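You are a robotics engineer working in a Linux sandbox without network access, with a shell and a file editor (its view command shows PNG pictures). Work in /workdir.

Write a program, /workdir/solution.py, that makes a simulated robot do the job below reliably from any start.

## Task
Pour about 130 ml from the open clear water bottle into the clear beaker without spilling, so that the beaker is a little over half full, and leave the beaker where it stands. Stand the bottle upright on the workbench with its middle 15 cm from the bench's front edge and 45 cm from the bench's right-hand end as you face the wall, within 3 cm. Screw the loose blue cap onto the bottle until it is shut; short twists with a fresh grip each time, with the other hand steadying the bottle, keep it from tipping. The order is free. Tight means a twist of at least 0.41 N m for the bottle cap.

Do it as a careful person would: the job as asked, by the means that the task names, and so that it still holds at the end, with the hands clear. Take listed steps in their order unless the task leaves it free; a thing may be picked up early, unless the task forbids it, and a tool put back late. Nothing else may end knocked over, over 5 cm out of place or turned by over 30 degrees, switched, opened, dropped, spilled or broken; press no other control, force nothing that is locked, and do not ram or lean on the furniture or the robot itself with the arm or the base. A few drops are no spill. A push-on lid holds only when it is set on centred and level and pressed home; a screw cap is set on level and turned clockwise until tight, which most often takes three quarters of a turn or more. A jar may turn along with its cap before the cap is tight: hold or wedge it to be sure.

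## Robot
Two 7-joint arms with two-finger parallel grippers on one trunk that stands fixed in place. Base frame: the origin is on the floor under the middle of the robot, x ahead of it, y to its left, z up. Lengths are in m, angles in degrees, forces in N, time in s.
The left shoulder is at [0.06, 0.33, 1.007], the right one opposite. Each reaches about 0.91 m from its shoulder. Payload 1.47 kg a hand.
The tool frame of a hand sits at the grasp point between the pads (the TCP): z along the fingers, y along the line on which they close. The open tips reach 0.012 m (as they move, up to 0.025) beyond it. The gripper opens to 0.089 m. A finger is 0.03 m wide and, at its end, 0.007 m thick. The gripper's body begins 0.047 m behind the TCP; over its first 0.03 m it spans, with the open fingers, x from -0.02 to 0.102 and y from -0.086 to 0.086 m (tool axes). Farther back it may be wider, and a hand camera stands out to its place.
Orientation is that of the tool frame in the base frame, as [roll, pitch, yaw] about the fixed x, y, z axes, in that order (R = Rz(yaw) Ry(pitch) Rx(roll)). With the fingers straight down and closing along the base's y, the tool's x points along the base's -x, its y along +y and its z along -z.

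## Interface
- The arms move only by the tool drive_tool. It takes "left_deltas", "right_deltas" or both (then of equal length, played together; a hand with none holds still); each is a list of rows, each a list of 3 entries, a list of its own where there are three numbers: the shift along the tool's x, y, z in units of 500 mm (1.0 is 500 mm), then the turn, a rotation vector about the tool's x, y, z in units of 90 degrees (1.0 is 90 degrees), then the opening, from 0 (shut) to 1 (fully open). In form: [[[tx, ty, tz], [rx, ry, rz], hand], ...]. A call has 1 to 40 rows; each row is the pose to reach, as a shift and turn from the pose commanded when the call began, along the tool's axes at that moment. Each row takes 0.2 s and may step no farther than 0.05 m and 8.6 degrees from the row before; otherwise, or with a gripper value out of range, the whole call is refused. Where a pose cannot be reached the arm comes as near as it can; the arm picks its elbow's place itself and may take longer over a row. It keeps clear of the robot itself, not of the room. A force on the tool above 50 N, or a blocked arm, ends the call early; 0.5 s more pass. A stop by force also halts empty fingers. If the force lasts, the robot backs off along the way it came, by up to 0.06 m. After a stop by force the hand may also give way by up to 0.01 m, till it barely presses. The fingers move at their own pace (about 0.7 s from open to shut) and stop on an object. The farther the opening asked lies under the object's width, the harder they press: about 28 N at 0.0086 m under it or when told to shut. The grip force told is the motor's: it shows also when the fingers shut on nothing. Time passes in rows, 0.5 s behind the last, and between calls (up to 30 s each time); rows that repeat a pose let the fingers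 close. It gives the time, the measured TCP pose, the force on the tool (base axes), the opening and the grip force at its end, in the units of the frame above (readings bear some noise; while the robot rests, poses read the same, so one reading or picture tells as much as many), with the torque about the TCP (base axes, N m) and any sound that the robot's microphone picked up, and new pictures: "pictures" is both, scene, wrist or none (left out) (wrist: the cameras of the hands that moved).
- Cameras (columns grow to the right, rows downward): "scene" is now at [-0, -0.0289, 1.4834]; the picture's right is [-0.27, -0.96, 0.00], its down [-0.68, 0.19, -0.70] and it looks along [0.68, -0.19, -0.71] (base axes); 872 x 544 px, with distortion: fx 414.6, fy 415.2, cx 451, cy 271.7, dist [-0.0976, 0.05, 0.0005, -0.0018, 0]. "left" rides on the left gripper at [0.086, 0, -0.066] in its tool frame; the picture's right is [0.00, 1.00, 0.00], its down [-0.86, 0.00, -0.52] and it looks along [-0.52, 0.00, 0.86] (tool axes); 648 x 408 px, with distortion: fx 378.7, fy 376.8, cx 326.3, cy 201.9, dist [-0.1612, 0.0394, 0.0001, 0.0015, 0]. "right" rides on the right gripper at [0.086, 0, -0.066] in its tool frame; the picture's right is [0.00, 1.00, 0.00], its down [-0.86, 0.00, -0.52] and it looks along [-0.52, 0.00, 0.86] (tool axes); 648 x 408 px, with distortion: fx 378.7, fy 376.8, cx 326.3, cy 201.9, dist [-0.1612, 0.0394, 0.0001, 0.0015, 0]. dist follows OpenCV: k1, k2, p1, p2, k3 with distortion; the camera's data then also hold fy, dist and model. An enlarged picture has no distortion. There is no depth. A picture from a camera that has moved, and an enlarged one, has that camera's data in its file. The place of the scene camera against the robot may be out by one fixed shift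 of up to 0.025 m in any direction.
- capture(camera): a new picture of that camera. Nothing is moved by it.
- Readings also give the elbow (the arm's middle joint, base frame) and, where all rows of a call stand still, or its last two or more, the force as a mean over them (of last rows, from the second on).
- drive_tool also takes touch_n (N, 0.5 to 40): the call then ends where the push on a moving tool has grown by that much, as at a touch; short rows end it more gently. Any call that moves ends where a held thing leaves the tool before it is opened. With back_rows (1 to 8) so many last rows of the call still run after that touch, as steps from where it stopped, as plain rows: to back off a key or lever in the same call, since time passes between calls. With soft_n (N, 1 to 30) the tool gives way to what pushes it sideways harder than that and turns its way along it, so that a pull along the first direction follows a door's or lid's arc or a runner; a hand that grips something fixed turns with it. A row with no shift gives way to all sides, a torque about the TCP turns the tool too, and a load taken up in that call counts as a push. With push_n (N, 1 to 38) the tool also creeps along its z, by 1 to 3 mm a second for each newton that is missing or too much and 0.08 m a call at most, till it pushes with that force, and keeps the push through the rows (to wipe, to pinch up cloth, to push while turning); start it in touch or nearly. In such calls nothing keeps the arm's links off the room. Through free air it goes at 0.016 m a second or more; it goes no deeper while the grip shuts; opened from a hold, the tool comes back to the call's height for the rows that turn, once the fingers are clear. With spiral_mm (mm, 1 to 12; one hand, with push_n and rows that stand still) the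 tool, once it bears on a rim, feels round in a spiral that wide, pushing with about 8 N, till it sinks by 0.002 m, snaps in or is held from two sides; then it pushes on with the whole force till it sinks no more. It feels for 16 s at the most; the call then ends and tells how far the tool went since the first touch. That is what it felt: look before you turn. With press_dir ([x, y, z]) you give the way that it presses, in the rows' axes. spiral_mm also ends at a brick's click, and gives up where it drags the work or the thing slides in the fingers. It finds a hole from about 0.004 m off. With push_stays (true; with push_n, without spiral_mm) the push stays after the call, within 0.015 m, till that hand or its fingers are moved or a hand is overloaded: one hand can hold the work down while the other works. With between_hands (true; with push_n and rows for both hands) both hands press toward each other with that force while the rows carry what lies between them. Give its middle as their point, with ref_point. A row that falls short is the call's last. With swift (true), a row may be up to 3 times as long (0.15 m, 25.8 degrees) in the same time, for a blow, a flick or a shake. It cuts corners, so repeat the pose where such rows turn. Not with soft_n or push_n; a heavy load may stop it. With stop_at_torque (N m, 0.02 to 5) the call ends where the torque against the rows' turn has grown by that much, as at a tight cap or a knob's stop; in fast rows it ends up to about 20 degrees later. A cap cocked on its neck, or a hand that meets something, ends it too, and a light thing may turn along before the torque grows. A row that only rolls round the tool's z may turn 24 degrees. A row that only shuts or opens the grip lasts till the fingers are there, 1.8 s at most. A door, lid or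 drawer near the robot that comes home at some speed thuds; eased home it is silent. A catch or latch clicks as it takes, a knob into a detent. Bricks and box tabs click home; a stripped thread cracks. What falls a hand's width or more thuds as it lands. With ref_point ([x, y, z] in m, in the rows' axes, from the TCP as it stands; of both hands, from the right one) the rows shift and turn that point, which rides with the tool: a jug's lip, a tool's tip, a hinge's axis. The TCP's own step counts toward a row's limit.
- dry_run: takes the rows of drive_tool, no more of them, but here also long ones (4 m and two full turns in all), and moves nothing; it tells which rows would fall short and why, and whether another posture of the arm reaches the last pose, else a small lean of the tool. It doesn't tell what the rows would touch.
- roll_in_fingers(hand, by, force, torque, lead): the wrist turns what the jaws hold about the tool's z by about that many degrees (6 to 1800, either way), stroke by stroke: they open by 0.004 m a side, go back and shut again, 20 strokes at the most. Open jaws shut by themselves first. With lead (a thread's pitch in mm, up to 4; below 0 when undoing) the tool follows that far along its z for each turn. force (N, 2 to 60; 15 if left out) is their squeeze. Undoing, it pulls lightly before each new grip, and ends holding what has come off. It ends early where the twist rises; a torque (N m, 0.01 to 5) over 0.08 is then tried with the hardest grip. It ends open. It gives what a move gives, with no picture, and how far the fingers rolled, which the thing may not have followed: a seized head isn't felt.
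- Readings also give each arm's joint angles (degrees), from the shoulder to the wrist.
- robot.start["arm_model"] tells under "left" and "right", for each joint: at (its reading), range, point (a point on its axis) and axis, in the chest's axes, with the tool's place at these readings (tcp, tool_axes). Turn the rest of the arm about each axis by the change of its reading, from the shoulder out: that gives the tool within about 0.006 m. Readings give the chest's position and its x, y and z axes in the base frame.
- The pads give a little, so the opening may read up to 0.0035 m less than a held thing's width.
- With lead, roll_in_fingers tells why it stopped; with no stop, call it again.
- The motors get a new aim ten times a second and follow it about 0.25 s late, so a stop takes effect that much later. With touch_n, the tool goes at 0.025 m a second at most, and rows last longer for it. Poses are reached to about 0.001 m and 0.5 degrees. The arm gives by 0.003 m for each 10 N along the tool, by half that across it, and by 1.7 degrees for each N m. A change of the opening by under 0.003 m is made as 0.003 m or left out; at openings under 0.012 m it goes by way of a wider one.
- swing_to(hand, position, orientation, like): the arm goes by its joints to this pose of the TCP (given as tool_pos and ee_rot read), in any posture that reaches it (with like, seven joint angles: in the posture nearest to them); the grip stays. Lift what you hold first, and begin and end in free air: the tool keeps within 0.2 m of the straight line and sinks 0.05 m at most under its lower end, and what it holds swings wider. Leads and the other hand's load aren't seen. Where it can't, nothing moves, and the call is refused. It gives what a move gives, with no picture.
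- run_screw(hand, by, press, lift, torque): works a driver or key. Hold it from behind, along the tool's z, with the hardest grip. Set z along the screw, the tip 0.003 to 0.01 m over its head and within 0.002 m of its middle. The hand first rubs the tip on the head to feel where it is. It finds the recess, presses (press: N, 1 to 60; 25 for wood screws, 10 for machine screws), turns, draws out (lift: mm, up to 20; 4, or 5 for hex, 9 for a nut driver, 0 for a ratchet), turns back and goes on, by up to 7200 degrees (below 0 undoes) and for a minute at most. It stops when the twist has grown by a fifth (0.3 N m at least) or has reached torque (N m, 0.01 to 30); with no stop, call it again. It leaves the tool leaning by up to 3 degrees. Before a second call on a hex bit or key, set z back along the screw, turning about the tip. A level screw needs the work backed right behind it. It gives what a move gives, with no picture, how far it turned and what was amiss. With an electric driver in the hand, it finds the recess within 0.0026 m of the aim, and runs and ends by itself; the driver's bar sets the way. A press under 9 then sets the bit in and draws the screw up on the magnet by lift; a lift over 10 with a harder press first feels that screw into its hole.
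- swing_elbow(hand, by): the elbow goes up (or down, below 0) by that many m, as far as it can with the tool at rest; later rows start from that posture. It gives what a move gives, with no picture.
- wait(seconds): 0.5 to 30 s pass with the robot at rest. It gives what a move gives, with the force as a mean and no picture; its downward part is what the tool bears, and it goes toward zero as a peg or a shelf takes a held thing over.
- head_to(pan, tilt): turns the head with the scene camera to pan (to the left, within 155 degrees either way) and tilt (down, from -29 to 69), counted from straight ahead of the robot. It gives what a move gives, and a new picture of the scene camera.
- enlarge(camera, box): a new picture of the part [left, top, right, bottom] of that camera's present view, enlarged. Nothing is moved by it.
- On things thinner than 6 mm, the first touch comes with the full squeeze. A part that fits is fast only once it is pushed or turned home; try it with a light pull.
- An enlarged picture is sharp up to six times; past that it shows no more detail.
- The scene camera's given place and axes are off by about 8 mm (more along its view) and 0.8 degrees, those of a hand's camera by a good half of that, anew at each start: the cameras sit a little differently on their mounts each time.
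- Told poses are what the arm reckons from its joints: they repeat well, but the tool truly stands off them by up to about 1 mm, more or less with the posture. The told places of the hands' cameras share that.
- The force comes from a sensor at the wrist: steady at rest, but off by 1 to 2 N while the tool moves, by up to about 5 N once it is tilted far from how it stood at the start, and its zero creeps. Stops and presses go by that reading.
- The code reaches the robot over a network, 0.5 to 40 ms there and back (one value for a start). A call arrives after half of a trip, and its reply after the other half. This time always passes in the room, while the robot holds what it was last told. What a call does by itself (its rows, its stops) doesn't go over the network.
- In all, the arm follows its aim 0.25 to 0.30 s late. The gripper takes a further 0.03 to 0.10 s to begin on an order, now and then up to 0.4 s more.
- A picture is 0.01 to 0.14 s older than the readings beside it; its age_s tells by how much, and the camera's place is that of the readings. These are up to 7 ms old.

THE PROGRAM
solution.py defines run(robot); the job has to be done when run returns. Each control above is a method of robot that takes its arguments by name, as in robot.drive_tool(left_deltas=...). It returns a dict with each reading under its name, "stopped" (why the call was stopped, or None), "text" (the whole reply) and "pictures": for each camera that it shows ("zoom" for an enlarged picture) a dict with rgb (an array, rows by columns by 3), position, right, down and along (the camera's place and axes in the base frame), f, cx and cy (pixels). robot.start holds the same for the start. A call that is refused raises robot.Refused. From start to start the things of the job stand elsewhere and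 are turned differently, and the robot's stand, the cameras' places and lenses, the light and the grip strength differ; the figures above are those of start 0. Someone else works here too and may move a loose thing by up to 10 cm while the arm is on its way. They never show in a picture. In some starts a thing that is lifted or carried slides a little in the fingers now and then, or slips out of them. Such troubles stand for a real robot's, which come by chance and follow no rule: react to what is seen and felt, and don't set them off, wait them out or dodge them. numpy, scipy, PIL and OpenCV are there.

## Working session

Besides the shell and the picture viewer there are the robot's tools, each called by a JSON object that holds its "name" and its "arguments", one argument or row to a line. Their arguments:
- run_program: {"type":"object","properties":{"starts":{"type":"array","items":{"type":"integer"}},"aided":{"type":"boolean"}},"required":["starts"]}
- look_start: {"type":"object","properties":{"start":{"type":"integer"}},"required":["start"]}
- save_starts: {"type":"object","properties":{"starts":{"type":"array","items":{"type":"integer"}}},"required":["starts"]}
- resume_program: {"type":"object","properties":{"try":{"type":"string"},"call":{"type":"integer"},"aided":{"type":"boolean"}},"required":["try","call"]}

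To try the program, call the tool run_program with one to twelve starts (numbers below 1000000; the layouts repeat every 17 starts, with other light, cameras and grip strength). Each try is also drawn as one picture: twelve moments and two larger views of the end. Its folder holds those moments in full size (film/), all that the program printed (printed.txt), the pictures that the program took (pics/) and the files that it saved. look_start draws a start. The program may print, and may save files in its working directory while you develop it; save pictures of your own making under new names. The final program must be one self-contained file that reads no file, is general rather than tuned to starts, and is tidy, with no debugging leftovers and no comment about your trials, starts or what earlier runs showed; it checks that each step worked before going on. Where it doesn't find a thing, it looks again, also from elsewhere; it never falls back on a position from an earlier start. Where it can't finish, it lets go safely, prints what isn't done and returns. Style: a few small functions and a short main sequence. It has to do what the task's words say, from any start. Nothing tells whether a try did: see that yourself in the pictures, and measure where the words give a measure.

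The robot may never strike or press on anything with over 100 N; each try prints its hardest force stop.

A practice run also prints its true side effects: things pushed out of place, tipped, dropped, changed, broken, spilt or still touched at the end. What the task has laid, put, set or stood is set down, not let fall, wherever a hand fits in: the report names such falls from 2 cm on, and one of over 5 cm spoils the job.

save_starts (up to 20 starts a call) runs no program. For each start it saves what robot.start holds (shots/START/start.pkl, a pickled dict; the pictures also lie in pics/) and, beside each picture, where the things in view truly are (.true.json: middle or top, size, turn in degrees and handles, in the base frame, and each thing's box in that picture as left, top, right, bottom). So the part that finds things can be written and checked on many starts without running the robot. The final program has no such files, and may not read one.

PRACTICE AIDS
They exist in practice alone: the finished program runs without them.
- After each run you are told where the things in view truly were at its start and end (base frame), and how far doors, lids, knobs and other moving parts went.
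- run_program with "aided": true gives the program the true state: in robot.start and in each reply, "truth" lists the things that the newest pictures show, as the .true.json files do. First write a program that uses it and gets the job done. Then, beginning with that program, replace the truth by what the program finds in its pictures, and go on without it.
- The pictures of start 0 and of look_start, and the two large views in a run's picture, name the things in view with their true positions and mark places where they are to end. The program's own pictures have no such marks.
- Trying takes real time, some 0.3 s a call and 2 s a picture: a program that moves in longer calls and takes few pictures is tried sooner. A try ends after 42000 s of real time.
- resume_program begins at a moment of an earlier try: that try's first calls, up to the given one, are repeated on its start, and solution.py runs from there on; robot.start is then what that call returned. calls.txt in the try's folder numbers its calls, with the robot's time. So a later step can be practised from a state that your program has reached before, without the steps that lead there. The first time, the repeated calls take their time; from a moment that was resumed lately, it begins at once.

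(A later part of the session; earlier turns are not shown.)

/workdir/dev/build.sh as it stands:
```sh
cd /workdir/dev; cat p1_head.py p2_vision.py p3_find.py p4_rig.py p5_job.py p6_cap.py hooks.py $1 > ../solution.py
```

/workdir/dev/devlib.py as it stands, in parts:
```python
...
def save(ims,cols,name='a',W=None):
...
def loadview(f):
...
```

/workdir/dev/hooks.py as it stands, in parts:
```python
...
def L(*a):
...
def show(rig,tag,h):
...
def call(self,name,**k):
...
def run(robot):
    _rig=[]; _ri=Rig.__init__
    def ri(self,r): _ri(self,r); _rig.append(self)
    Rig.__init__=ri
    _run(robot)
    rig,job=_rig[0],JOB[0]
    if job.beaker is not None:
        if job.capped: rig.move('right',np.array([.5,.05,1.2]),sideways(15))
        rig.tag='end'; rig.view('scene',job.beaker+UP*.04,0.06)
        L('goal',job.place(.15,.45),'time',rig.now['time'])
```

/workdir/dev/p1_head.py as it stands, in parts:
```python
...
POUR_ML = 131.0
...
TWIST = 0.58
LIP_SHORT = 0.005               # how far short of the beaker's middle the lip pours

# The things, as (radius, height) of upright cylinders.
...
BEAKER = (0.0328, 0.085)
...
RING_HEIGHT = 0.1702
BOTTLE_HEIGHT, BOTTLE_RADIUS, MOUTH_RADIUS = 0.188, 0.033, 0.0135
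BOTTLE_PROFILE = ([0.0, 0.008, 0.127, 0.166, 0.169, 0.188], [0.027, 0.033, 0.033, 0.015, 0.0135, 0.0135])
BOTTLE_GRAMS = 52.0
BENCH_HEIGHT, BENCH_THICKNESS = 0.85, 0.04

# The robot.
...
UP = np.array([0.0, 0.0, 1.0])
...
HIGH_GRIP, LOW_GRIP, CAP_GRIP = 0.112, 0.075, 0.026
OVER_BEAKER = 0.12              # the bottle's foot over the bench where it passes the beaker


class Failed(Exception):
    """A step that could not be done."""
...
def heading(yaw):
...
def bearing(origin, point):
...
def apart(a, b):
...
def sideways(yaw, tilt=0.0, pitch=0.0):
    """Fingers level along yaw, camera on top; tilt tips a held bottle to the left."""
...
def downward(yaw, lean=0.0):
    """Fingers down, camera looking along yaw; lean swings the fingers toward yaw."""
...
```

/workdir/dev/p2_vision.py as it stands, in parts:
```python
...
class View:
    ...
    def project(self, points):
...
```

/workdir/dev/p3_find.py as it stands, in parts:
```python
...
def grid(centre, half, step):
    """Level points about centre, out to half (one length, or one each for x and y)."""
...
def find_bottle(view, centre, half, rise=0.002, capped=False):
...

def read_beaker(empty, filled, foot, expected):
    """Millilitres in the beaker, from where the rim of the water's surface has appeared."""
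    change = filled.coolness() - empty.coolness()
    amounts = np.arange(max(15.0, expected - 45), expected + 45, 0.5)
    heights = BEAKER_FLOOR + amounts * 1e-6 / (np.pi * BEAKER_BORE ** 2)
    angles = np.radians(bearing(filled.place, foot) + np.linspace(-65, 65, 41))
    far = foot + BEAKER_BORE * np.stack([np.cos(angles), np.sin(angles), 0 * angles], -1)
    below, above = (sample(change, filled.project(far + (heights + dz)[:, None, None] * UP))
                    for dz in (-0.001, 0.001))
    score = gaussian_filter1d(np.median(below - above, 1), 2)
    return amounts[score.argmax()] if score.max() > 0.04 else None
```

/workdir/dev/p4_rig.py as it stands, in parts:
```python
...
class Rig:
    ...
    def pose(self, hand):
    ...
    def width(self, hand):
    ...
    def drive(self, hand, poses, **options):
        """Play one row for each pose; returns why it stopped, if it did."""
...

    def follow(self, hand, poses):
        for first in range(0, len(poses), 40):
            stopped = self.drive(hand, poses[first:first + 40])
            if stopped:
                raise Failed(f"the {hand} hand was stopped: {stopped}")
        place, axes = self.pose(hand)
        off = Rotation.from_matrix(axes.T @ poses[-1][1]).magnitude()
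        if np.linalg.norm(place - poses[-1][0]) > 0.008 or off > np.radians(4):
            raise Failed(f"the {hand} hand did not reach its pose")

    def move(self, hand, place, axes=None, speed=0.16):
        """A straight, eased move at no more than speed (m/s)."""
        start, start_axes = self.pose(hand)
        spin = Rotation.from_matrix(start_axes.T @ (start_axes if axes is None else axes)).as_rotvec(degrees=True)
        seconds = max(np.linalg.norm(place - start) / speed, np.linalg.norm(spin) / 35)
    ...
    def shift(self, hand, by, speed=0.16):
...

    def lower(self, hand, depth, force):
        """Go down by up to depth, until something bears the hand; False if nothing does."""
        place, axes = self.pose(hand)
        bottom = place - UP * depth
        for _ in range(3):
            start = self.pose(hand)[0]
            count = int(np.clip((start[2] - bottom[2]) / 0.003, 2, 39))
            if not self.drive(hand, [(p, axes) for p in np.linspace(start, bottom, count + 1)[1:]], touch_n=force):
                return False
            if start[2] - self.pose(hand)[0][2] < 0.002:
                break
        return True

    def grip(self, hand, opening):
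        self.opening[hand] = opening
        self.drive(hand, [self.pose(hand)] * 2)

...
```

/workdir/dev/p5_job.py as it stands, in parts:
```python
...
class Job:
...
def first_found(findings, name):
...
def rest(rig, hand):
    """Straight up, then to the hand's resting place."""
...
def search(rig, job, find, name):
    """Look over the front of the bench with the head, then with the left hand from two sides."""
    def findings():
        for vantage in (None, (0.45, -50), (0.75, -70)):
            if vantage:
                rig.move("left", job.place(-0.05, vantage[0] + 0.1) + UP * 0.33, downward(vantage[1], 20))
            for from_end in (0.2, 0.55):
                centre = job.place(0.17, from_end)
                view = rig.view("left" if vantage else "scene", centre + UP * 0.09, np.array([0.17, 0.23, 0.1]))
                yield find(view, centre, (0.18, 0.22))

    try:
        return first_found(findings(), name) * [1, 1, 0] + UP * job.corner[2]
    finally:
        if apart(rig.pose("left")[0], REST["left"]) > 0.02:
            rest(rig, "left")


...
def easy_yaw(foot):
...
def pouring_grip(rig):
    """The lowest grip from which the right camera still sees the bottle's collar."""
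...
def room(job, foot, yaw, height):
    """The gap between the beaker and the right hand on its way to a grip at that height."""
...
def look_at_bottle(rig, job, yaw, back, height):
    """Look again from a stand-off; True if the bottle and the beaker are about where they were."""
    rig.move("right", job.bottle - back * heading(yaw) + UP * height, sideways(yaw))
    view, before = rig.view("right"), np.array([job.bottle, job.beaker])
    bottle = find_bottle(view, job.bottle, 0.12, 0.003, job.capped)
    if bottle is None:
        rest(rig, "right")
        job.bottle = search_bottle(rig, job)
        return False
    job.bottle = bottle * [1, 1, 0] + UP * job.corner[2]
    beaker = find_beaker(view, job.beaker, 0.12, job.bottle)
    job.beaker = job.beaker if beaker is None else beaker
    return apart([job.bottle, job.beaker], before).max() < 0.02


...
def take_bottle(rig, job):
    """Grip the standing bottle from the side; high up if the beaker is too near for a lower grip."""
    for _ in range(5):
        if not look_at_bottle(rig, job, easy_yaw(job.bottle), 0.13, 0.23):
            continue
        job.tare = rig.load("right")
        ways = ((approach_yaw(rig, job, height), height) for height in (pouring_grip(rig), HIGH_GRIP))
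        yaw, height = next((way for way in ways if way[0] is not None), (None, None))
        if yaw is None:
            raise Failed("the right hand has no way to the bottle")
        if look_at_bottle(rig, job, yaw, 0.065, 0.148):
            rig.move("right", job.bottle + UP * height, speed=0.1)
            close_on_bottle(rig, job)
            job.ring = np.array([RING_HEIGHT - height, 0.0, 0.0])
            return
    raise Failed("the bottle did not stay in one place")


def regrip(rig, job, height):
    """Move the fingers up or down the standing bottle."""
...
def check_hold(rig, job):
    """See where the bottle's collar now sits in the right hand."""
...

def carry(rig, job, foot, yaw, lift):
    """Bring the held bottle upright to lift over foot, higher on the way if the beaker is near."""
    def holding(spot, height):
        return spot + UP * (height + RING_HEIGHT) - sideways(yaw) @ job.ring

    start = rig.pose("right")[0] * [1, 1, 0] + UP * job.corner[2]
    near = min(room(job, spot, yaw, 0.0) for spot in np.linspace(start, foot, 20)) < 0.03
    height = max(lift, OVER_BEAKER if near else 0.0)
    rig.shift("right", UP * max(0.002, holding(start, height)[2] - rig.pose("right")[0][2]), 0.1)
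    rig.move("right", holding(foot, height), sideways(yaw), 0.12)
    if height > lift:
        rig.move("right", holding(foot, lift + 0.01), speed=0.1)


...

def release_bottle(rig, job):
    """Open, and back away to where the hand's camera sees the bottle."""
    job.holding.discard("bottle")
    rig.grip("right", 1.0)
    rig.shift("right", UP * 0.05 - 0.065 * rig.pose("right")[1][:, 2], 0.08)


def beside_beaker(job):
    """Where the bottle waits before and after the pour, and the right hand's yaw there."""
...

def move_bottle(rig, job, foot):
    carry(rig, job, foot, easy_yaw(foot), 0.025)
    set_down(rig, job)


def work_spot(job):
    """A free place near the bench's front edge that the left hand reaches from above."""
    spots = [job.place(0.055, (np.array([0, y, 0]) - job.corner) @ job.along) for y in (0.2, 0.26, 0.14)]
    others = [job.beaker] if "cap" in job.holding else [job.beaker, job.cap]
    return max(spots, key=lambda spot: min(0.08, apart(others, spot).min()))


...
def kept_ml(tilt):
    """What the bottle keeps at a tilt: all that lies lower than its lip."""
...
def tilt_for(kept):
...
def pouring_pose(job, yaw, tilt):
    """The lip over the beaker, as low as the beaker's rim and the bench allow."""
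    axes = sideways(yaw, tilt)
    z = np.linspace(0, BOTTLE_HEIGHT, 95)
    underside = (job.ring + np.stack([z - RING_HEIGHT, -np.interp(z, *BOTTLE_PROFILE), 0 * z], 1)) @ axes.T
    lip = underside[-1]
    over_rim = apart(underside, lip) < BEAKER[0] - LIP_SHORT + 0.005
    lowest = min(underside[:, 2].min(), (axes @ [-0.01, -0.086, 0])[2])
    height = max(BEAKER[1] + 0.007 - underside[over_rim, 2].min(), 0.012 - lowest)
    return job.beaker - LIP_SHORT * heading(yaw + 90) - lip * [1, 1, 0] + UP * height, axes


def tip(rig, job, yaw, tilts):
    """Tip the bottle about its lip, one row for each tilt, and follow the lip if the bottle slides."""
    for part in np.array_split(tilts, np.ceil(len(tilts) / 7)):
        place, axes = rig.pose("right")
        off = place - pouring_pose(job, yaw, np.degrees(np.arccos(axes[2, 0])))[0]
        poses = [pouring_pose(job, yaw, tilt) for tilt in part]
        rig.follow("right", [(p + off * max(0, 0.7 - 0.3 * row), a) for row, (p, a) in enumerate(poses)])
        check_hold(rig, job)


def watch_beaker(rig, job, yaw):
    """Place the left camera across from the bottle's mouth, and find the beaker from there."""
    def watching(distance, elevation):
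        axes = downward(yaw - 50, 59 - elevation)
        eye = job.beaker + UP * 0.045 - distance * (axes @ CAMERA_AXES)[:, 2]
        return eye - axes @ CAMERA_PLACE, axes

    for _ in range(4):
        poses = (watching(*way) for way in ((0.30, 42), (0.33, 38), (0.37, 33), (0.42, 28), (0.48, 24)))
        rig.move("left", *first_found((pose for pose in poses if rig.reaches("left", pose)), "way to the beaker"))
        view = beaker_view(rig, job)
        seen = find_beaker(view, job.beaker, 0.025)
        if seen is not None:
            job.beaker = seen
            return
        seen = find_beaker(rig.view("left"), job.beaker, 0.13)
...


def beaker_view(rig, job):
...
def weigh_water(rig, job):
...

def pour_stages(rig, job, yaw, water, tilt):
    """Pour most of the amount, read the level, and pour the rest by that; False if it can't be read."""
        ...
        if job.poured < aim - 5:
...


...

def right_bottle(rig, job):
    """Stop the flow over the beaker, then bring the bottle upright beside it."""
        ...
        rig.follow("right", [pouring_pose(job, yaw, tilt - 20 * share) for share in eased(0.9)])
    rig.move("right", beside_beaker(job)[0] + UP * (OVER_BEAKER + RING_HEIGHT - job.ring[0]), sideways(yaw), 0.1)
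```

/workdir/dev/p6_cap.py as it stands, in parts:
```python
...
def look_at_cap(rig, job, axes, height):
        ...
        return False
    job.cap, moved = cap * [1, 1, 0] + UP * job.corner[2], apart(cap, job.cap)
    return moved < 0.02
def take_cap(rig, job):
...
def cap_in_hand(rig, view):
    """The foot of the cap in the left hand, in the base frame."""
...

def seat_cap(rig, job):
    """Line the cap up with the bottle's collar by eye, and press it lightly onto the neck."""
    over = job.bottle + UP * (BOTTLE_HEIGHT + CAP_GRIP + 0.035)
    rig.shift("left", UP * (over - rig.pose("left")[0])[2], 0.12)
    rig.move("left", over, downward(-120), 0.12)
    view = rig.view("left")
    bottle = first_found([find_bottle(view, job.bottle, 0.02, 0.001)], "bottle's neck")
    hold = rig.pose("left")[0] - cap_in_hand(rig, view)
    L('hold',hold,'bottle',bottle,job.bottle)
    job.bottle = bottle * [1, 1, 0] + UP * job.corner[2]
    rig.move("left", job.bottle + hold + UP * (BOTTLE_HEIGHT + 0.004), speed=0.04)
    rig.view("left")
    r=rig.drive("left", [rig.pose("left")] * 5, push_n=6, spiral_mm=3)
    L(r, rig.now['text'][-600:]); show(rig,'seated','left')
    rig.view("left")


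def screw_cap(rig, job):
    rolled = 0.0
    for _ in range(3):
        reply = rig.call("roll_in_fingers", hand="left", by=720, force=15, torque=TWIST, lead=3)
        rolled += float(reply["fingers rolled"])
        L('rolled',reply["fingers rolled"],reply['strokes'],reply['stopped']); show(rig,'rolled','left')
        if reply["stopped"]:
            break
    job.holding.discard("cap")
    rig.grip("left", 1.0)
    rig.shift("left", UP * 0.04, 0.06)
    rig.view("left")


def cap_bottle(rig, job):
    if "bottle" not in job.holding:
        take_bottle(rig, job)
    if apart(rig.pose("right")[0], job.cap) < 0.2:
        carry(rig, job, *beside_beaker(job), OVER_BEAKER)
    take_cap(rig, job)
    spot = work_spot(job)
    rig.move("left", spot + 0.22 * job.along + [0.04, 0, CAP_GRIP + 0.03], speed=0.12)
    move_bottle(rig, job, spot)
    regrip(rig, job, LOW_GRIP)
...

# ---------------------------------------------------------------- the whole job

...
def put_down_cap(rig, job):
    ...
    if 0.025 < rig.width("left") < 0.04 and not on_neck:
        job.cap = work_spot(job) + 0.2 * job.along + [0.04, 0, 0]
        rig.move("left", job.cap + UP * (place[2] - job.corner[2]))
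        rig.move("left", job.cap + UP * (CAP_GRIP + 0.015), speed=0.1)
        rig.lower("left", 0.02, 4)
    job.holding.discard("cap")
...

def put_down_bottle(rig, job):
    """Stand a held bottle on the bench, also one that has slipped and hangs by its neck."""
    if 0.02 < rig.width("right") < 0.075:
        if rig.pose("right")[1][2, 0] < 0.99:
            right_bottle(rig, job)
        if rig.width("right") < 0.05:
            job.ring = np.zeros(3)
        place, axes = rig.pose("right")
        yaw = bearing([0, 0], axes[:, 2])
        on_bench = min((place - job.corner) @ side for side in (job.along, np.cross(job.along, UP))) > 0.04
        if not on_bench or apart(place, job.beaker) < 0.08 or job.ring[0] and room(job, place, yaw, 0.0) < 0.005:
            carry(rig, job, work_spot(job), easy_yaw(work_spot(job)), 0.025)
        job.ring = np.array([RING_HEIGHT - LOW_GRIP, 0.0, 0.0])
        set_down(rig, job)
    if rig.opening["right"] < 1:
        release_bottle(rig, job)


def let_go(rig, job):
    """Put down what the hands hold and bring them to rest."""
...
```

View /workdir/view/a.png

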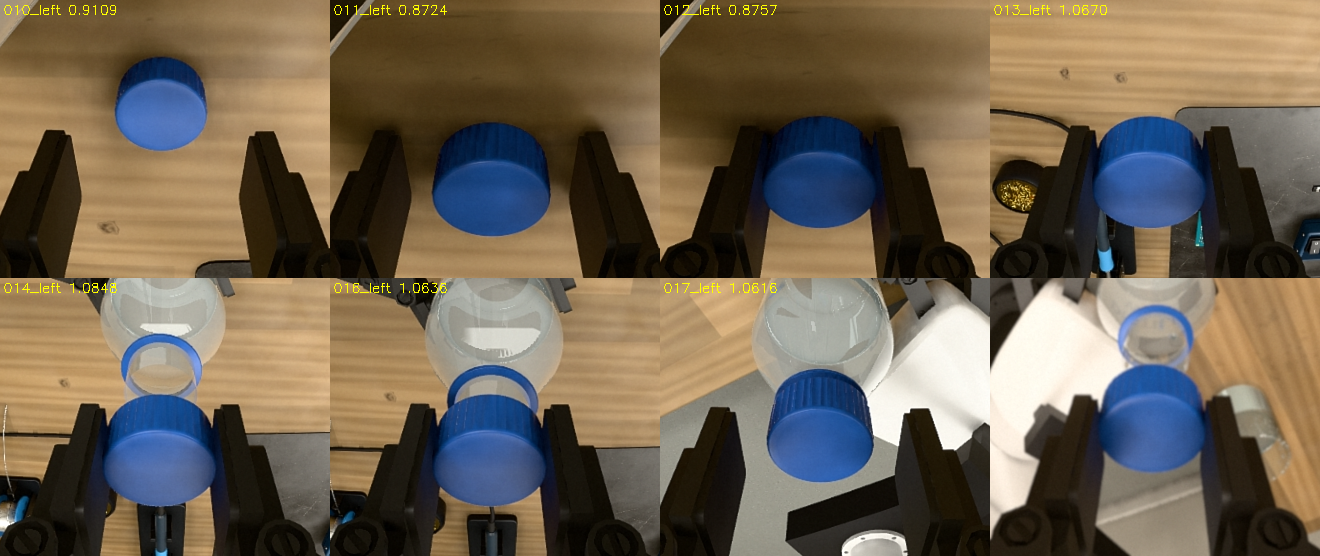

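```bash
cd /workdir; awk '$2>100 && $2<126' runs/009_start20/calls.txt | tr '\n' ';'; tail -12 runs/009_start20/log.txt | cut -c1-150; cat > /tmp/m.py <<'E'
import sys; sys.path.insert(0,'/workdir/dev')
from devlib import *
ims=[]
for k in ['002','032','040','026']:
    fs=glob.glob(f'/workdir/runs/009_start25/{k}*'); v=loadview(fs[0]); 
    if k=='026': v=loadview(glob.glob('/workdir/runs/009_start25/027*')[0])
    P=grid(np.array([.61,.04,.85]),0.11,0.0005)[::-1,::-1]; u=v.project(P).astype(np.float32)
    ims.append(cv2.remap(v.rgb[:,:,::-1].astype(np.uint8),u[...,0],u[...,1],cv2.INTER_CUBIC)[:400,:400])
save(ims,4)
E
python3 /tmp/m.py
```

```text
68 100.3 s capture;69 101.9 s drive_tool;70 103.5 s drive_tool;71 104.4 s drive_tool;72 105.4 s drive_tool;73 106.4 s drive_tool;74 107.4 s drive_tool;75 115.0 s drive_tool;76 116.9 s drive_tool;77 118.3 s drive_tool;78 119.3 s drive_tool;79 120.3 s drive_tool;80 121.2 s drive_tool;81 123.5 s drive_tool;82 124.7 s drive_tool;#27 find_beaker None 0.04 0.04 
#28 find_beaker None 0.04 0.04 
#29 find_beaker None 0.03 0.03 
#30 find_beaker None 0.04 0.04 
#31 find_beaker None 0.04 0.03 
watch_beaker RAISED Failed('the beaker was not found')
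ATTEMPT FAILED pour the beaker was not found
#31 carry None   t198.8 [603.9 259.1 976.1] q[37, 46, 24, 84, -142, 54, 136] g0.0608
   STOP drive_tool 201.6 stopped in row 11 (right hand): the force on the tool changed by as much as was asked; the commanded pose now lies on the row
   STOP drive_tool 202.8 stopped in row 3 (right hand): the force on the tool changed by as much as was asked; the commanded pose now lies on the row'
#31 set_down None   t202.8 [603.1 259.1 950.1] q[37, 49, 23, 84, -144, 56, 138] g0.0608
goal [0.7025 0.0599 0.85  ] time 212.7
```

View /workdir/view/a.png

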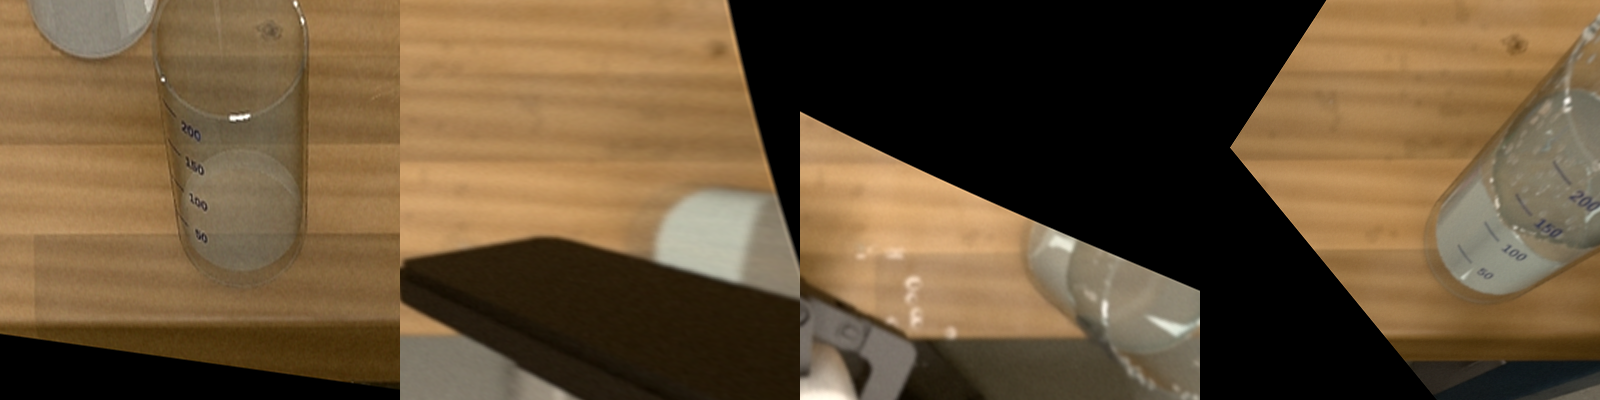

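```bash
cd /workdir; cat > solution.py <<'E'
def run(robot):
    s=robot.start
    for k in ('right_tool_pos','right_ee_rot','right_joint angles','right_elbow','left_tool_pos','stopped'): print(k,s.get(k))
    print([l for l in s['text'].split('\n') if 'short' in l or 'reach' in l])
E
```

```text
(no output)
```

{"name": "resume_program", "arguments": {
  "try": "runs/009_start20",
  "call": 75,
  "aided": true
}}

```text
start 20: the program ran to its end; ended at 115 s after 0 calls; force stops 0; side effects: beaker tipped; beaker was pushed out of place; water bottle is still touched; picture: runs/010_start20/film.png
truly, at the start (base frame, m): water bottle middle [0.612, -0.022, 0.944], turned -17.0 degrees; beaker middle [0.608, -0.163, 0.893], turned -117.0 degrees; workbench middle [0.95, 0.6, 0.425], turned -90.0 degrees
truly, at the end (base frame, m): water bottle middle [0.609, 0.26, 1.021], turned 6.0 degrees; beaker middle [0.61, -0.352, 0.883], turned -164.0 degrees; workbench middle [0.95, 0.6, 0.425], turned -90.0 degrees; bottle cap middle [0.69, 0.18, 0.858], turned -90.0 degrees; servo plug middle [0.923, 0.364, 0.853], turned 0.0 degrees; black lead middle [0.849, 0.517, 0.864]; soldering iron middle [0.979, 0.125, 0.891], turned 0.0 degrees; header board middle [0.98, 0.255, 0.858], turned -90.0 degrees; brass tip cleaner middle [0.91, 0.04, 0.863], turned -90.0 degrees; servo lead middle [0.911, 0.483, 0.856]; encoder knob middle [0.859, 0.569, 0.875], turned to 0.0 degrees (shut 0.0, open 360.0); servo tester switch middle [0.995, 0.369, 0.88], turned to -12.0 degrees (shut -12.0, open 12.0); rotary encoder middle [0.863, 0.569, 0.859], turned -87.0 degrees
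truly, parts that move: solder spool turns from 0 (shut) to 360 (open) degrees: -0 at the start, -0 to -0 on the way, -0 at the end; encoder knob turns from 0 (shut) to 360 (open) degrees: 0 at the start, 0 to 0 on the way, 0 at the end; servo tester switch turns from -12 (shut) to 12 (open) degrees: -12 at the start, -12 to -12 on the way, -12 at the end
right_tool_pos [0.608, 0.2591, 1.0601]
right_ee_rot [-131.3, -89.6, -26.9]
right_joint angles [36.8, 39.9, 23.3, 81.1, -134.2, 48.0, 128.5]
right_elbow [0.2271, -0.1791, 1.201]
left_tool_pos [0.42, 0.4192, 1.1996]
stopped None
[]
```

```bash
cd /workdir/dev; python3 - <<'E'
s=open('p1_head.py').read()
s=s.replace("LIP_SHORT = 0.005               # how far short of the beaker's middle the lip pours\n","")
s=s.replace("OVER_BEAKER = 0.12              # the bottle's foot over the bench where it passes the beaker\n",
"SLID_GRIP = 0.145               # the farthest that the bottle can slide and still be held\nOVER_BEAKER = SLID_GRIP + BEAKER[1] + 0.01\n")
open('p1_head.py','w').write(s)

s=open('p3_find.py').read()
s=s.replace("def read_beaker(empty, filled, foot, expected):","def read_beaker(empty, filled, foot, most):")
s=s.replace("np.arange(max(15.0, expected - 45), expected + 45, 0.5)","np.arange(12.0, most, 0.5)")
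s=s.replace("    return amounts[score.argmax()] if","    DBG.append(score.max())\n    return amounts[score.argmax()] if")
open('p3_find.py','w').write(s)

s=open('p4_rig.py').read()
a=s.index('    def follow'); b=s.index('    def move')
s=s[:a]+'''    def follow(self, hand, poses):
        """Play the poses, and make sure that the hand has come to the last one."""
        for rows in (poses, poses[-1:] * 3):
            for first in range(0, len(rows), 40):
                stopped = self.drive(hand, rows[first:first + 40])
                if stopped:
                    raise Failed(f"the {hand} hand was {stopped}")
            place, axes = self.pose(hand)
            off = Rotation.from_matrix(axes.T @ poses[-1][1]).magnitude()
            if np.linalg.norm(place - poses[-1][0]) < 0.005 and off < np.radians(3):
                return
        raise Failed(f"the {hand} hand did not reach its pose")

'''+s[b:]
open('p4_rig.py','w').write(s)

s=open('p5_job.py').read()
a=s.index('def carry('); b=s.index('def release_bottle')
s=s[:a]+'''def on_bench(job, point):
    return point * [1, 1, 0] + UP * job.corner[2]


def carry(rig, job, foot, yaw):
    """Bring the held bottle upright over foot: low, unless the beaker is near the way."""
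    place = rig.pose("right")[0]
    near = min(room(job, spot, yaw, 0.0) for spot in np.linspace(place, foot, 20)) < 0.03
    height = max(OVER_BEAKER if near else RING_HEIGHT - job.ring[0] + 0.04, place[2] - foot[2])
    rig.move("right", on_bench(job, place) + UP * height, speed=0.06)
    rig.move("right", foot + UP * height, sideways(yaw), 0.12)


def set_down(rig, job):
    """Lower the bottle by feel, wherever in the fingers it may have slid to."""
    place = rig.pose("right")[0]
    job.bottle = on_bench(job, place)
    clear = max(SLID_GRIP, RING_HEIGHT - job.ring[0]) + 0.025
    if place[2] - job.bottle[2] > clear:
        rig.move("right", job.bottle + UP * clear, speed=0.08)
    if not rig.lower("right", job.bottle[2] + LOW_GRIP - 0.008, 4):
        raise Failed("the bottle did not meet the bench")


'''+s[b:]
s=s.replace('''    carry(rig, job, foot, easy_yaw(foot), 0.025)
''','''    carry(rig, job, foot, easy_yaw(foot))
''')
s=s.replace("bottle * [1, 1, 0] + UP * job.corner[2]","on_bench(job, bottle)").replace("first_found(findings(), name) * [1, 1, 0] + UP * job.corner[2]","on_bench(job, first_found(findings(), name))")
s=s.replace("for y in (0.2, 0.26, 0.14)]","for y in (0.2, 0.14, 0.26)]")
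s=s.replace("BEAKER[0] - LIP_SHORT + 0.005","BEAKER[0] + 0.005").replace("job.beaker - LIP_SHORT * heading(yaw + 90) - lip","job.beaker - lip")
a=s.index('def tip('); b=s.index('def watch_beaker')
s=s[:a]+'''def tip(rig, job, yaw, start, end):
    """Tip the bottle on about its lip, which is brought back over the beaker if it has slid."""
    off = rig.pose("right")[0] - pouring_pose(job, yaw, start)[0]
    poses = [pouring_pose(job, yaw, tilt) for tilt in np.linspace(start, end, 5)[1:]]
    rig.follow("right", [(place + off * left, axes) for (place, axes), left in zip(poses, (0.6, 0.25, 0, 0))])
    check_hold(rig, job)


'''+s[b:]
a=s.index('def pour_stages'); b=s.index('def right_bottle')
s=s[:a]+'''def pour_by_eye(rig, job, yaw, water):
    """Tip on in ever smaller steps, reading the level after each, until the amount is in the beaker."""
    tilt, total = tilt_for(water) - 6, water + job.poured
    place, axes = pouring_pose(job, yaw, tilt - 15)
    rig.move("right", place + UP * 0.03, axes, 0.08)
    check_hold(rig, job)
    rig.move("right", *pouring_pose(job, yaw, tilt), 0.05)
    check_hold(rig, job)
    before = beaker_view(rig, job)
    while job.poured < POUR_ML - 4 and tilt < 99:
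        start, tilt = tilt, tilt + np.clip((POUR_ML - job.poured - 30) / 45, 0.15, 1.2)
        tip(rig, job, yaw, start, tilt)
        level = read_beaker(before, beaker_view(rig, job), job.beaker, job.poured + 60)
        if level is None:
            job.poured = max(job.poured, total - kept_ml(tilt) - BACKED_UP_ML)
        else:
            job.poured, total = level, level + kept_ml(tilt) + BACKED_UP_ML
        L('pour tilt %.2f level'%tilt,level,'poured %.1f total %.1f'%(job.poured,total))
    right_bottle(rig, job)
    job.poured = read_beaker(before, beaker_view(rig, job), job.beaker, job.poured + 30) or job.poured


def pour(rig, job):
    if "bottle" not in job.holding:
        take_bottle(rig, job)
    if RING_HEIGHT - job.ring[0] > pouring_grip(rig) + 0.008:
        move_bottle(rig, job, work_spot(job))
        regrip(rig, job, pouring_grip(rig))
    foot, yaw = beside_beaker(job)
    carry(rig, job, foot, yaw)
    water = weigh_water(rig, job)
    watch_beaker(rig, job, yaw)
    check_hold(rig, job)
    if RING_HEIGHT - job.ring[0] > HIGH_GRIP + 0.005:
        raise Failed("the bottle slid too far in the fingers to be poured from")
    pour_by_eye(rig, job, yaw, water)
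    rest(rig, "left")
    if job.poured < POUR_ML - 11:
        raise Failed(f"only about {job.poured:.0f} ml are in the beaker")


'''+s[b:]
s=s.replace("UP * (OVER_BEAKER + RING_HEIGHT - job.ring[0])","UP * OVER_BEAKER")
open('p5_job.py','w').write(s)
s=open('p1_head.py').read()
s=s.replace("BOTTLE_GRAMS = 52.0\n","BOTTLE_GRAMS = 52.0\nBACKED_UP_ML = 20.0             # what stands higher than the lip while the water runs\n")
open('p1_head.py','w').write(s)

s=open('p4_rig.py').read()
a=s.index('    def lower'); b=s.index('    def grip')
s=s[:a]+'''    def lower(self, hand, lowest, force):
        """Go down until something bears the hand; False if nothing does before that height."""
        place, axes = self.pose(hand)
        for _ in range(3):
            start = self.pose(hand)[0][2]
            heights = np.linspace(start, lowest, int(np.clip((start - lowest) / 0.003, 3, 40)))[1:]
            if not self.drive(hand, [(np.append(place[:2], z), axes) for z in heights], touch_n=force):
                return False
            if start - self.pose(hand)[0][2] < 0.002:
                break
        return True

'''+s[b:]
open('p4_rig.py','w').write(s)

s=open('p6_cap.py').read()
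s=s.replace("cap * [1, 1, 0] + UP * job.corner[2]","on_bench(job, cap)")
a=s.index('def seat_cap'); b=s.index('# ---------------------------------------------------------------- the whole job')
s=s[:a]+'''def seat_cap(rig, job):
    """Line the cap up with the bottle's collar by eye, and set it onto the neck by feel."""
    over = job.bottle + UP * (BOTTLE_HEIGHT + CAP_GRIP + 0.04)
    rig.move("left", over + 0.17 * job.along, speed=0.06)
    for _ in range(3):
        rig.move("left", over, downward(-120), 0.12)
        view = rig.view("left")
        job.bottle = on_bench(job, first_found([find_bottle(view, job.bottle, 0.02, 0.001)], "bottle's neck"))
        hold = rig.pose("left")[0] - cap_in_hand(rig, view)
        mouth = job.bottle + hold + UP * BOTTLE_HEIGHT
        rig.move("left", mouth + UP * 0.006, speed=0.04)
        rig.lower("left", mouth[2] - 0.016, 3)
        L('hold',hold,'bottle',job.bottle,'depth',mouth[2]-rig.pose('left')[0][2]); show(rig,'touch','left')
        rig.view("left")
        if mouth[2] - rig.pose("left")[0][2] < 0.006:
            rig.drive("left", [rig.pose("left")] * 3, push_n=5, spiral_mm=3)
            L('spiral',[l for l in rig.now['text'].split('\\n') if 'first touch' in l],mouth[2]-rig.pose('left')[0][2]); show(rig,'spiral','left')
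            rig.view("left")
        if mouth[2] - rig.pose("left")[0][2] >= 0.006:
            return
        rig.shift("left", UP * 0.02, 0.04)
    raise Failed("the cap did not go onto the neck")


def screw_cap(rig, job):
    """Twist the seated cap on, with a fresh grip for each stroke, until it is tight."""
    job.holding.discard("cap")
    rig.grip("left", 0.55)
    rig.move("left", job.bottle + UP * (BOTTLE_HEIGHT + 0.018), speed=0.03)
    rolled = 0.0
    for _ in range(2):
        reply = rig.call("roll_in_fingers", hand="left", by=600, force=15, torque=TWIST, lead=3)
        rolled += float(reply["fingers rolled"])
        L('rolled',reply["fingers rolled"],reply['strokes'],reply['stopped']); show(rig,'rolled','left')
        if reply["stopped"]:
            break
    rig.grip("left", 1.0)
    rig.shift("left", UP * 0.04, 0.06)
    find_bottle(rig.view("left"), job.bottle, 0.02, 0.005, True)


def cap_bottle(rig, job):
    if "bottle" not in job.holding:
        take_bottle(rig, job)
    if apart(rig.pose("right")[0], job.cap) < 0.2:
        carry(rig, job, *beside_beaker(job))
    take_cap(rig, job)
    spot = work_spot(job)
    rig.move("left", waiting_place(job) + UP * (CAP_GRIP + 0.03), speed=0.12)
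    move_bottle(rig, job, spot)
    regrip(rig, job, LOW_GRIP)
    seat_cap(rig, job)
    screw_cap(rig, job)
    job.capped = True
    rest(rig, "left")


def waiting_place(job):
    """Where the cap waits for the bottle: to its left, well inside the bench's edge."""
    return work_spot(job) + 0.19 * job.along + 0.065 * np.cross(job.along, UP)


'''+s[b:]
s=s.replace("job.cap = work_spot(job) + 0.2 * job.along + [0.04, 0, 0]","job.cap = waiting_place(job)")
s=s.replace('''        rig.move("left", job.cap + UP * (CAP_GRIP + 0.015), speed=0.1)
        rig.lower("left", 0.02, 4)''','''        rig.move("left", job.cap + UP * (CAP_GRIP + 0.02), speed=0.1)
        rig.lower("left", job.cap[2] + CAP_GRIP - 0.004, 4)''')
a=s.index('def put_down_bottle'); b=s.index('def let_go')
s=s[:a]+'''def put_down_bottle(rig, job):
    """Stand a held bottle on the bench, also one that has slipped and hangs by its neck."""
    rig.call("wait", seconds=1)
    if 0.02 < rig.width("right") < 0.075:
        if rig.pose("right")[1][2, 0] < 0.99:
            right_bottle(rig, job)
        if rig.width("right") < 0.05:
            job.ring = np.zeros(3)
        place, axes = rig.pose("right")
        inside = min((place - job.corner) @ side for side in (job.along, np.cross(job.along, UP))) > 0.04
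        free = inside and room(job, place, bearing([0, 0], axes[:, 2]), 0.0) > 0.01
        if not free and apart(place, job.bottle) > 0.015:
            carry(rig, job, work_spot(job), easy_yaw(work_spot(job)))
        set_down(rig, job)
    if rig.opening["right"] < 1:
        release_bottle(rig, job)


'''+s[b:]
s=s.replace("for _ in range(4):\n        try:","for _ in range(5):\n        try:")
open('p6_cap.py','w').write(s)
s=open('hooks.py').read()
s=s.replace("rig.move('right',np.array([.5,.05,1.2]),sideways(15))","rig.move('right',np.array([.45,-.15,1.2])); rig.swing=None; robot.swing_to(hand='right',position=[.38,-.52,1.15],orientation=[180,0,110])")
s=s.replace("if job.capped: ","if 1:\n          with suppress(Exception): ")
open('hooks.py','w').write(s)
E
sh build.sh; python3 -c "compile(open('/workdir/solution.py').read(),'s','exec')"
cat > sumlog.py <<'E'
import sys,glob,re
for d in sorted(glob.glob(f'/workdir/runs/{sys.argv[1]}_*'),key=lambda s:int(s.split('start')[1])):
    t=open(d+'/log.txt').read().split('\n'); o=[]
    lv=[l.split()[4] for l in t if l.startswith('pour tilt')]
    ring=[re.search(r'\[(.*?)\]',l).group(1).split() for l in t if 'check_hold None' in l]
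    ch=[];last=None
    for r,l in zip(ring,[l for l in t if 'check_hold None' in l]):
        v=(float(r[0]),float(r[2]))
        if last is None or abs(v[0]-last[0])+abs(v[1]-last[1])>2.5: ch.append('%.0f/%.0f@%s'%(*v,re.search(r'tilt (\d+)',l).group(1)))
        last=v
    fin=[l.split()[2:4] for l in t if ' read_beaker ' in l][-1:]
    print('==',d.split('/')[-1],'W',[l.split()[2][:3] for l in t if 'weigh_water' in l],'lv',' '.join(x.replace('None','-').split('.')[0] for x in lv),'fin',fin,'ring',ch)
    for l in t:
        if l.startswith('ATTEMPT'): print('   ',l[15:130])
        if l.startswith(('hold','spiral [','rolled ')) and 'left t' not in l: print('   ',re.sub(r' +',' ',l.replace('the left tool went since the first touch','').replace('the twist at the wrist rose to the torque asked for','TQ'))[:110])
    print('   ',[l for l in t if l.startswith('goal')],open(d+'/printed.txt').read()[-150:].strip())
E
```

```text
(no output)
```

{"name": "run_program", "arguments": {
  "starts": [17,18,20,21,22,24]
}}

```text
start 17: the program ran to its end; ended at 312 s after 193 calls; force stops 0; side effects: none; picture: runs/011_start17/film.png
truly, at the start (base frame, m): water bottle middle [0.599, 0.051, 0.944], turned 29.0 degrees; beaker middle [0.607, -0.21, 0.893], turned 145.0 degrees; workbench middle [0.95, 0.7, 0.425], turned -90.0 degrees
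truly, at the end (base frame, m): water bottle middle [0.701, 0.165, 0.944], turned 28.0 degrees; beaker middle [0.608, -0.207, 0.893], turned 144.0 degrees; workbench middle [0.95, 0.7, 0.425], turned -90.0 degrees; bottle cap middle [0.701, 0.165, 1.034], turned -37.0 degrees
truly, parts that move: solder spool turns from 0 (shut) to 360 (open) degrees: -0 at the start, -0 to -0 on the way, -0 at the end; left bay's plus spring slides from 0 (shut) to 2 (open) mm: -0 at the start, -0 to -0 on the way, -0 at the end; right bay's plus spring slides from 0 (shut) to 2 (open) mm: -0 at the start, -0 to -0 on the way, -0 at the end; servo tester switch turns from -12 (shut) to 12 (open) degrees: -12 at the start, -12 to -12 on the way, -12 at the end; servo tester dial turns from -90 (shut) to 90 (open) degrees: 0 at the start, 0 to 0 on the way, 0 at the end; encoder knob turns from 0 (shut) to 360 (open) degrees: 0 at the start, 0 to 0 on the way, 0 at the end; station switch turns from -12 (shut) to 12 (open) degrees: -12 at the start, -12 to -12 on the way, -12 at the end; temperature dial turns from -100 (shut) to 100 (open) degrees: 0 at the start, 0 to 0 on the way, 0 at the end
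Done: about 136 ml poured, the cap tight and the bottle at its place.

start 18: the program ran to its end; ended at 261 s after 242 calls; force stops 0; side effects: spilled 26 ml or g; something was spilt; picture: runs/011_start18/film.png
truly, at the start (base frame, m): water bottle middle [0.593, -0.046, 0.944], turned 149.0 degrees; beaker middle [0.62, -0.341, 0.893], turned 40.0 degrees; workbench middle [0.9, 0.6, 0.425], turned -90.0 degrees
truly, at the end (base frame, m): water bottle middle [0.652, 0.064, 0.944], turned 154.0 degrees; beaker middle [0.62, -0.341, 0.893], turned 40.0 degrees; workbench middle [0.9, 0.6, 0.425], turned -90.0 degrees
truly, parts that move: solder spool turns from 0 (shut) to 360 (open) degrees: -0 at the start, -0 to -0 on the way, -0 at the end; right bay's plus spring slides from 0 (shut) to 2 (open) mm: -0 at the start, -0 to -0 on the way, -0 at the end; left bay's plus spring slides from 0 (shut) to 2 (open) mm: -0 at the start, -0 to -0 on the way, -0 at the end; servo tester switch turns from -12 (shut) to 12 (open) degrees: -12 at the start, -12 to -12 on the way, -12 at the end; servo tester dial turns from -90 (shut) to 90 (open) degrees: 0 at the start, 0 to 0 on the way, 0 at the end; encoder knob turns from 0 (shut) to 360 (open) degrees: 0 at the start, 0 to 0 on the way, 0 at the end; station switch turns from -12 (shut) to 12 (open) degrees: -12 at the start, -12 to -12 on the way, -12 at the end; temperature dial turns from -100 (shut) to 100 (open) degrees: 0 at the start, 0 to 0 on the way, 0 at the end
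Done: about 128 ml poured, the cap tight and the bottle at its place.

start 20: the program ran to its end; ended at 296 s after 186 calls; force stops 0; side effects: none; picture: runs/011_start20/film.png
truly, at the start (base frame, m): water bottle middle [0.612, -0.022, 0.944], turned -17.0 degrees; beaker middle [0.608, -0.163, 0.893], turned -117.0 degrees; workbench middle [0.95, 0.6, 0.425], turned -90.0 degrees
truly, at the end (base frame, m): water bottle middle [0.706, 0.06, 0.944], turned -8.0 degrees; beaker middle [0.608, -0.163, 0.893], turned -117.0 degrees; workbench middle [0.95, 0.6, 0.425], turned -90.0 degrees
truly, parts that move: solder spool turns from 0 (shut) to 360 (open) degrees: -0 at the start, -0 to -0 on the way, -0 at the end; left bay's plus spring slides from 0 (shut) to 2 (open) mm: -0 at the start, -0 to -0 on the way, -0 at the end; right bay's plus spring slides from 0 (shut) to 2 (open) mm: -0 at the start, -0 to -0 on the way, -0 at the end; servo tester switch turns from -12 (shut) to 12 (open) degrees: -12 at the start, -12 to -12 on the way, -12 at the end; servo tester dial turns from -90 (shut) to 90 (open) degrees: 0 at the start, 0 to 0 on the way, 0 at the end; encoder knob turns from 0 (shut) to 360 (open) degrees: 0 at the start, 0 to 0 on the way, 0 at the end; station switch turns from -12 (shut) to 12 (open) degrees: -12 at the start, -12 to -12 on the way, -12 at the end; temperature dial turns from -100 (shut) to 100 (open) degrees: 0 at the start, 0 to 0 on the way, 0 at the end
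Done: about 126 ml poured, the cap tight and the bottle at its place.

start 21: the program ran to its end; ended at 832 s after 1117 calls; force stops 1, the hardest at 52 N; side effects: spilled 42 ml or g; something was spilt; picture: runs/011_start21/film.png
truly, at the start (base frame, m): water bottle middle [0.637, 0.009, 0.944], turned 95.0 degrees; beaker middle [0.827, -0.184, 0.893], turned -106.0 degrees; workbench middle [1.0, 0.7, 0.425], turned -90.0 degrees
truly, at the end (base frame, m): water bottle middle [0.655, 0.201, 0.944], turned 107.0 degrees; beaker middle [0.827, -0.184, 0.893], turned -106.0 degrees; workbench middle [1.0, 0.7, 0.425], turned -90.0 degrees
truly, parts that move: solder spool turns from 0 (shut) to 360 (open) degrees: -0 at the start, -0 to -0 on the way, -0 at the end; right bay's plus spring slides from 0 (shut) to 2 (open) mm: -0 at the start, -0 to -0 on the way, -0 at the end; left bay's plus spring slides from 0 (shut) to 2 (open) mm: -0 at the start, -0 to -0 on the way, -0 at the end; temperature dial turns from -100 (shut) to 100 (open) degrees: 0 at the start, 0 to 0 on the way, 0 at the end; station switch turns from -12 (shut) to 12 (open) degrees: -12 at the start, -12 to -12 on the way, -12 at the end
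Stopped, as only about 97 ml are in the beaker. Not done: pouring the water, capping the bottle, standing the bottle at its place.

start 22: the program ran to its end; ended at 226 s after 140 calls; force stops 0; side effects: none; picture: runs/011_start22/film.png
truly, at the start (base frame, m): water bottle middle [0.676, -0.047, 0.944], turned 179.0 degrees; beaker middle [0.679, -0.143, 0.893], turned -105.0 degrees; workbench middle [0.9, 0.65, 0.425], turned -90.0 degrees
truly, at the end (base frame, m): water bottle middle [0.65, 0.112, 0.944], turned -169.0 degrees; beaker middle [0.679, -0.143, 0.893], turned -105.0 degrees; workbench middle [0.9, 0.65, 0.425], turned -90.0 degrees; bottle cap middle [0.65, 0.112, 1.034], turned -44.0 degrees
truly, parts that move: solder spool turns from 0 (shut) to 360 (open) degrees: -0 at the start, -0 to -0 on the way, -0 at the end; left bay's plus spring slides from 0 (shut) to 2 (open) mm: -0 at the start, -0 to -0 on the way, -0 at the end; right bay's plus spring slides from 0 (shut) to 2 (open) mm: -0 at the start, -0 to -0 on the way, -0 at the end; servo tester switch turns from -12 (shut) to 12 (open) degrees: -12 at the start, -12 to -12 on the way, -12 at the end; encoder knob turns from 0 (shut) to 360 (open) degrees: 0 at the start, 0 to 0 on the way, 0 at the end; station switch turns from -12 (shut) to 12 (open) degrees: -12 at the start, -12 to -12 on the way, -12 at the end; temperature dial turns from -100 (shut) to 100 (open) degrees: 0 at the start, 0 to 0 on the way, 0 at the end
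Done: about 130 ml poured, the cap tight and the bottle at its place.

start 24: the program ran to its end; ended at 227 s after 185 calls; force stops 0; side effects: none; picture: runs/011_start24/film.png
truly, at the start (base frame, m): water bottle middle [0.769, 0.007, 0.944], turned 25.0 degrees; beaker middle [0.7, -0.11, 0.893], turned 121.0 degrees; workbench middle [1.0, 0.7, 0.425], turned -90.0 degrees
truly, at the end (base frame, m): water bottle middle [0.674, -0.238, 0.944], turned 31.0 degrees; beaker middle [0.7, -0.11, 0.893], turned 121.0 degrees; workbench middle [1.0, 0.7, 0.425], turned -90.0 degrees; bottle cap middle [0.74, 0.28, 0.858], turned -90.0 degrees; brass tip cleaner middle [0.96, 0.14, 0.863], turned -90.0 degrees; soldering iron middle [1.029, 0.225, 0.891], turned 0.0 degrees; solder wire middle [0.938, 0.048, 0.876]; header board middle [1.03, 0.355, 0.858], turned -90.0 degrees; servo plug middle [0.973, 0.464, 0.853], turned 0.0 degrees; iron cord middle [0.952, 0.068, 0.857]; solder spool middle [0.97, 0.045, 0.888], turned to -0.0 degrees (shut 0.0, open 360.0); iron rest middle [1.057, 0.225, 0.876], turned -90.0 degrees; solder reel stand middle [0.97, 0.045, 0.874], turned -90.0 degrees; servo tester switch middle [1.045, 0.469, 0.88], turned to -12.0 degrees (shut -12.0, open 12.0); servo lead middle [0.961, 0.582, 0.856]; servo tester dial middle [1.056, 0.498, 0.884], turned to 0.0 degrees (shut -90.0, open 90.0)
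truly, parts that move: solder spool turns from 0 (shut) to 360 (open) degrees: -0 at the start, -0 to -0 on the way, -0 at the end; left bay's plus spring slides from 0 (shut) to 2 (open) mm: -0 at the start, -0 to -0 on the way, -0 at the end; temperature dial turns from -100 (shut) to 100 (open) degrees: 0 at the start, 0 to 0 on the way, 0 at the end; right bay's plus spring slides from 0 (shut) to 2 (open) mm: -0 at the start, -0 to -0 on the way, -0 at the end; servo tester switch turns from -12 (shut) to 12 (open) degrees: -12 at the start, -12 to -12 on the way, -12 at the end; servo tester dial turns from -90 (shut) to 90 (open) degrees: 0 at the start, 0 to 0 on the way, 0 at the end
Stopped, as the left hand did not reach its pose. Not done: capping the bottle, standing the bottle at its place.
```

```bash
cd /workdir; python3 dev/sumlog.py 011 | cut -c1-420; for s in 18 21; do grep -E "watch_beaker|find_beaker \[" runs/011_start$s/log.txt | head -6 | cut -c1-130; done
```

```text
== 011_start17 W ['301', '264'] lv - - - - - 38 48 64 84 99 107 114 121 121 - - - fin [['136.000', '0.05']] ring ['76/2@0']
    pour the bottle's collar is not to be seen in the hand
    hold [0.0007 0.0012 0.0291] bottle [0.6094 0.1988 0.85 ] depth 0.012663736405801096
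    rolled 243.0 4 TQ
    ['goal [0.7012 0.1657 0.85  ] time 307.4'] Done: about 136 ml poured, the cap tight and the bottle at its place.
== 011_start18 W ['396'] lv - - - - - - - - - - - - - 16 12 16 - - - - 15 13 - - - - - - - - - - - - - - - - - - - - - - - - - - - - fin [['None', '0.03']] ring ['82/3@0']
    hold [0.001 0.0012 0.0308] bottle [0.556 0.2006 0.85 ] depth 0.0040588095989413375
    rolled 256.0 4 TQ
    ['goal [0.6532 0.063  0.85  ] time 256.2'] Done: about 128 ml poured, the cap tight and the bottle at its place.
== 011_start20 W ['274', '226'] lv - - - - - - 49 52 58 68 80 93 104 111 116 121 123 126 130 fin [['125.500', '0.21']] ring ['77/1@0', '65/-6@60', '75/1@0', '68/-4@62', '65/-6@77']
    pour the bottle's collar is not to be seen in the hand
    hold [ 0.0001 -0.0001 0.0258] bottle [0.608 0.2014 0.85 ] depth 0.011686584664674315
    rolled 263.0 4 TQ
    ['goal [0.7028 0.0597 0.85  ] time 290.7'] Done: about 126 ml poured, the cap tight and the bottle at its place.
== 011_start21 W ['284', '26.', '26.', '29.', '-28'] lv - - - - - - 29 38 57 72 93 101 - - 96 96 96 96 96 96 96 97 96 96 96 97 96 96 - - 96 96 96 96 97 96 96 96 96 96 97 96 96 96 - 97 97 97 97 97 97 97 96 97 96 97 96 97 96 97 96 96 96 97 96 97 96 96 96 - 97 97 97 97 97 97 97 97 97 97 97 97 96 97 96 97 96 97 97 - - - - - - - - - - - - - - - - - - - - - - - - - - - - - - - - - - - - - - - - - - - - - - - - - - - - - - 
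    pour only about 97 ml are in the beaker
    pour the left hand did not reach its pose
    pour the left hand did not reach its pose
    pour the left hand did not reach its pose
    pour only about 97 ml are in the beaker
    ['goal [0.7513 0.16   0.85  ] time 826.5'] Stopped, as only about 97 ml are in the beaker. Not done: pouring the water, capping the bottle, standing the bottle at its place.
== 011_start22 W ['280'] lv - - - - - 22 33 48 67 84 100 109 116 120 127 fin [['130.500', '0.22']] ring ['80/4@0']
    hold [0.0006 0.0009 0.028 ] bottle [0.5535 0.1982 0.85 ] depth 0.012249234120951913
    rolled 255.0 4 TQ
    ['goal [0.6497 0.1118 0.85  ] time 220.8'] Done: about 130 ml poured, the cap tight and the bottle at its place.
== 011_start24 W ['267'] lv - - - - - 33 43 57 79 96 109 114 121 128 fin [['130.000', '0.19']] ring ['64/-4@0']
    cap_bottle the left hand did not reach its pose
    cap_bottle the left hand did not reach its pose
    cap_bottle the left hand did not reach its pose
    cap_bottle the left hand did not reach its pose
    cap_bottle the left hand did not reach its pose
    ['goal [0.753  0.1615 0.85  ] time 221.6'] Stopped, as the left hand did not reach its pose. Not done: capping the bottle, standing the bottle at its place.
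#3 find_beaker [ 628.4 -312.2  850. ] 0.09 0.05 
#9 find_beaker [ 619.1 -335.9  850. ] 0.07 
#9 watch_beaker None   t56.4 [ 607.2 -137.  1072.1] q[24, 43, 23, 48, 4, 74, 132] g0.0888
#3 find_beaker [ 803.7 -199.4  850. ] 0.10 0.05 
#7 find_beaker [ 822.9 -179.7  850. ] 0.07 0.04 
#8 find_beaker [ 822.9 -180.4  850. ] 0.07 0.03 
#9 find_beaker [ 832.2 -189.7  850. ] 0.06 0.04 
#9 watch_beaker None   t55.1 [ 738.4   68.9 1080.2] q[6, 44, 15, 46, 15, 74, 123] g0.0888
#195 find_beaker [ 829.2 -183.4  850. ] 0.07 0.03 
```

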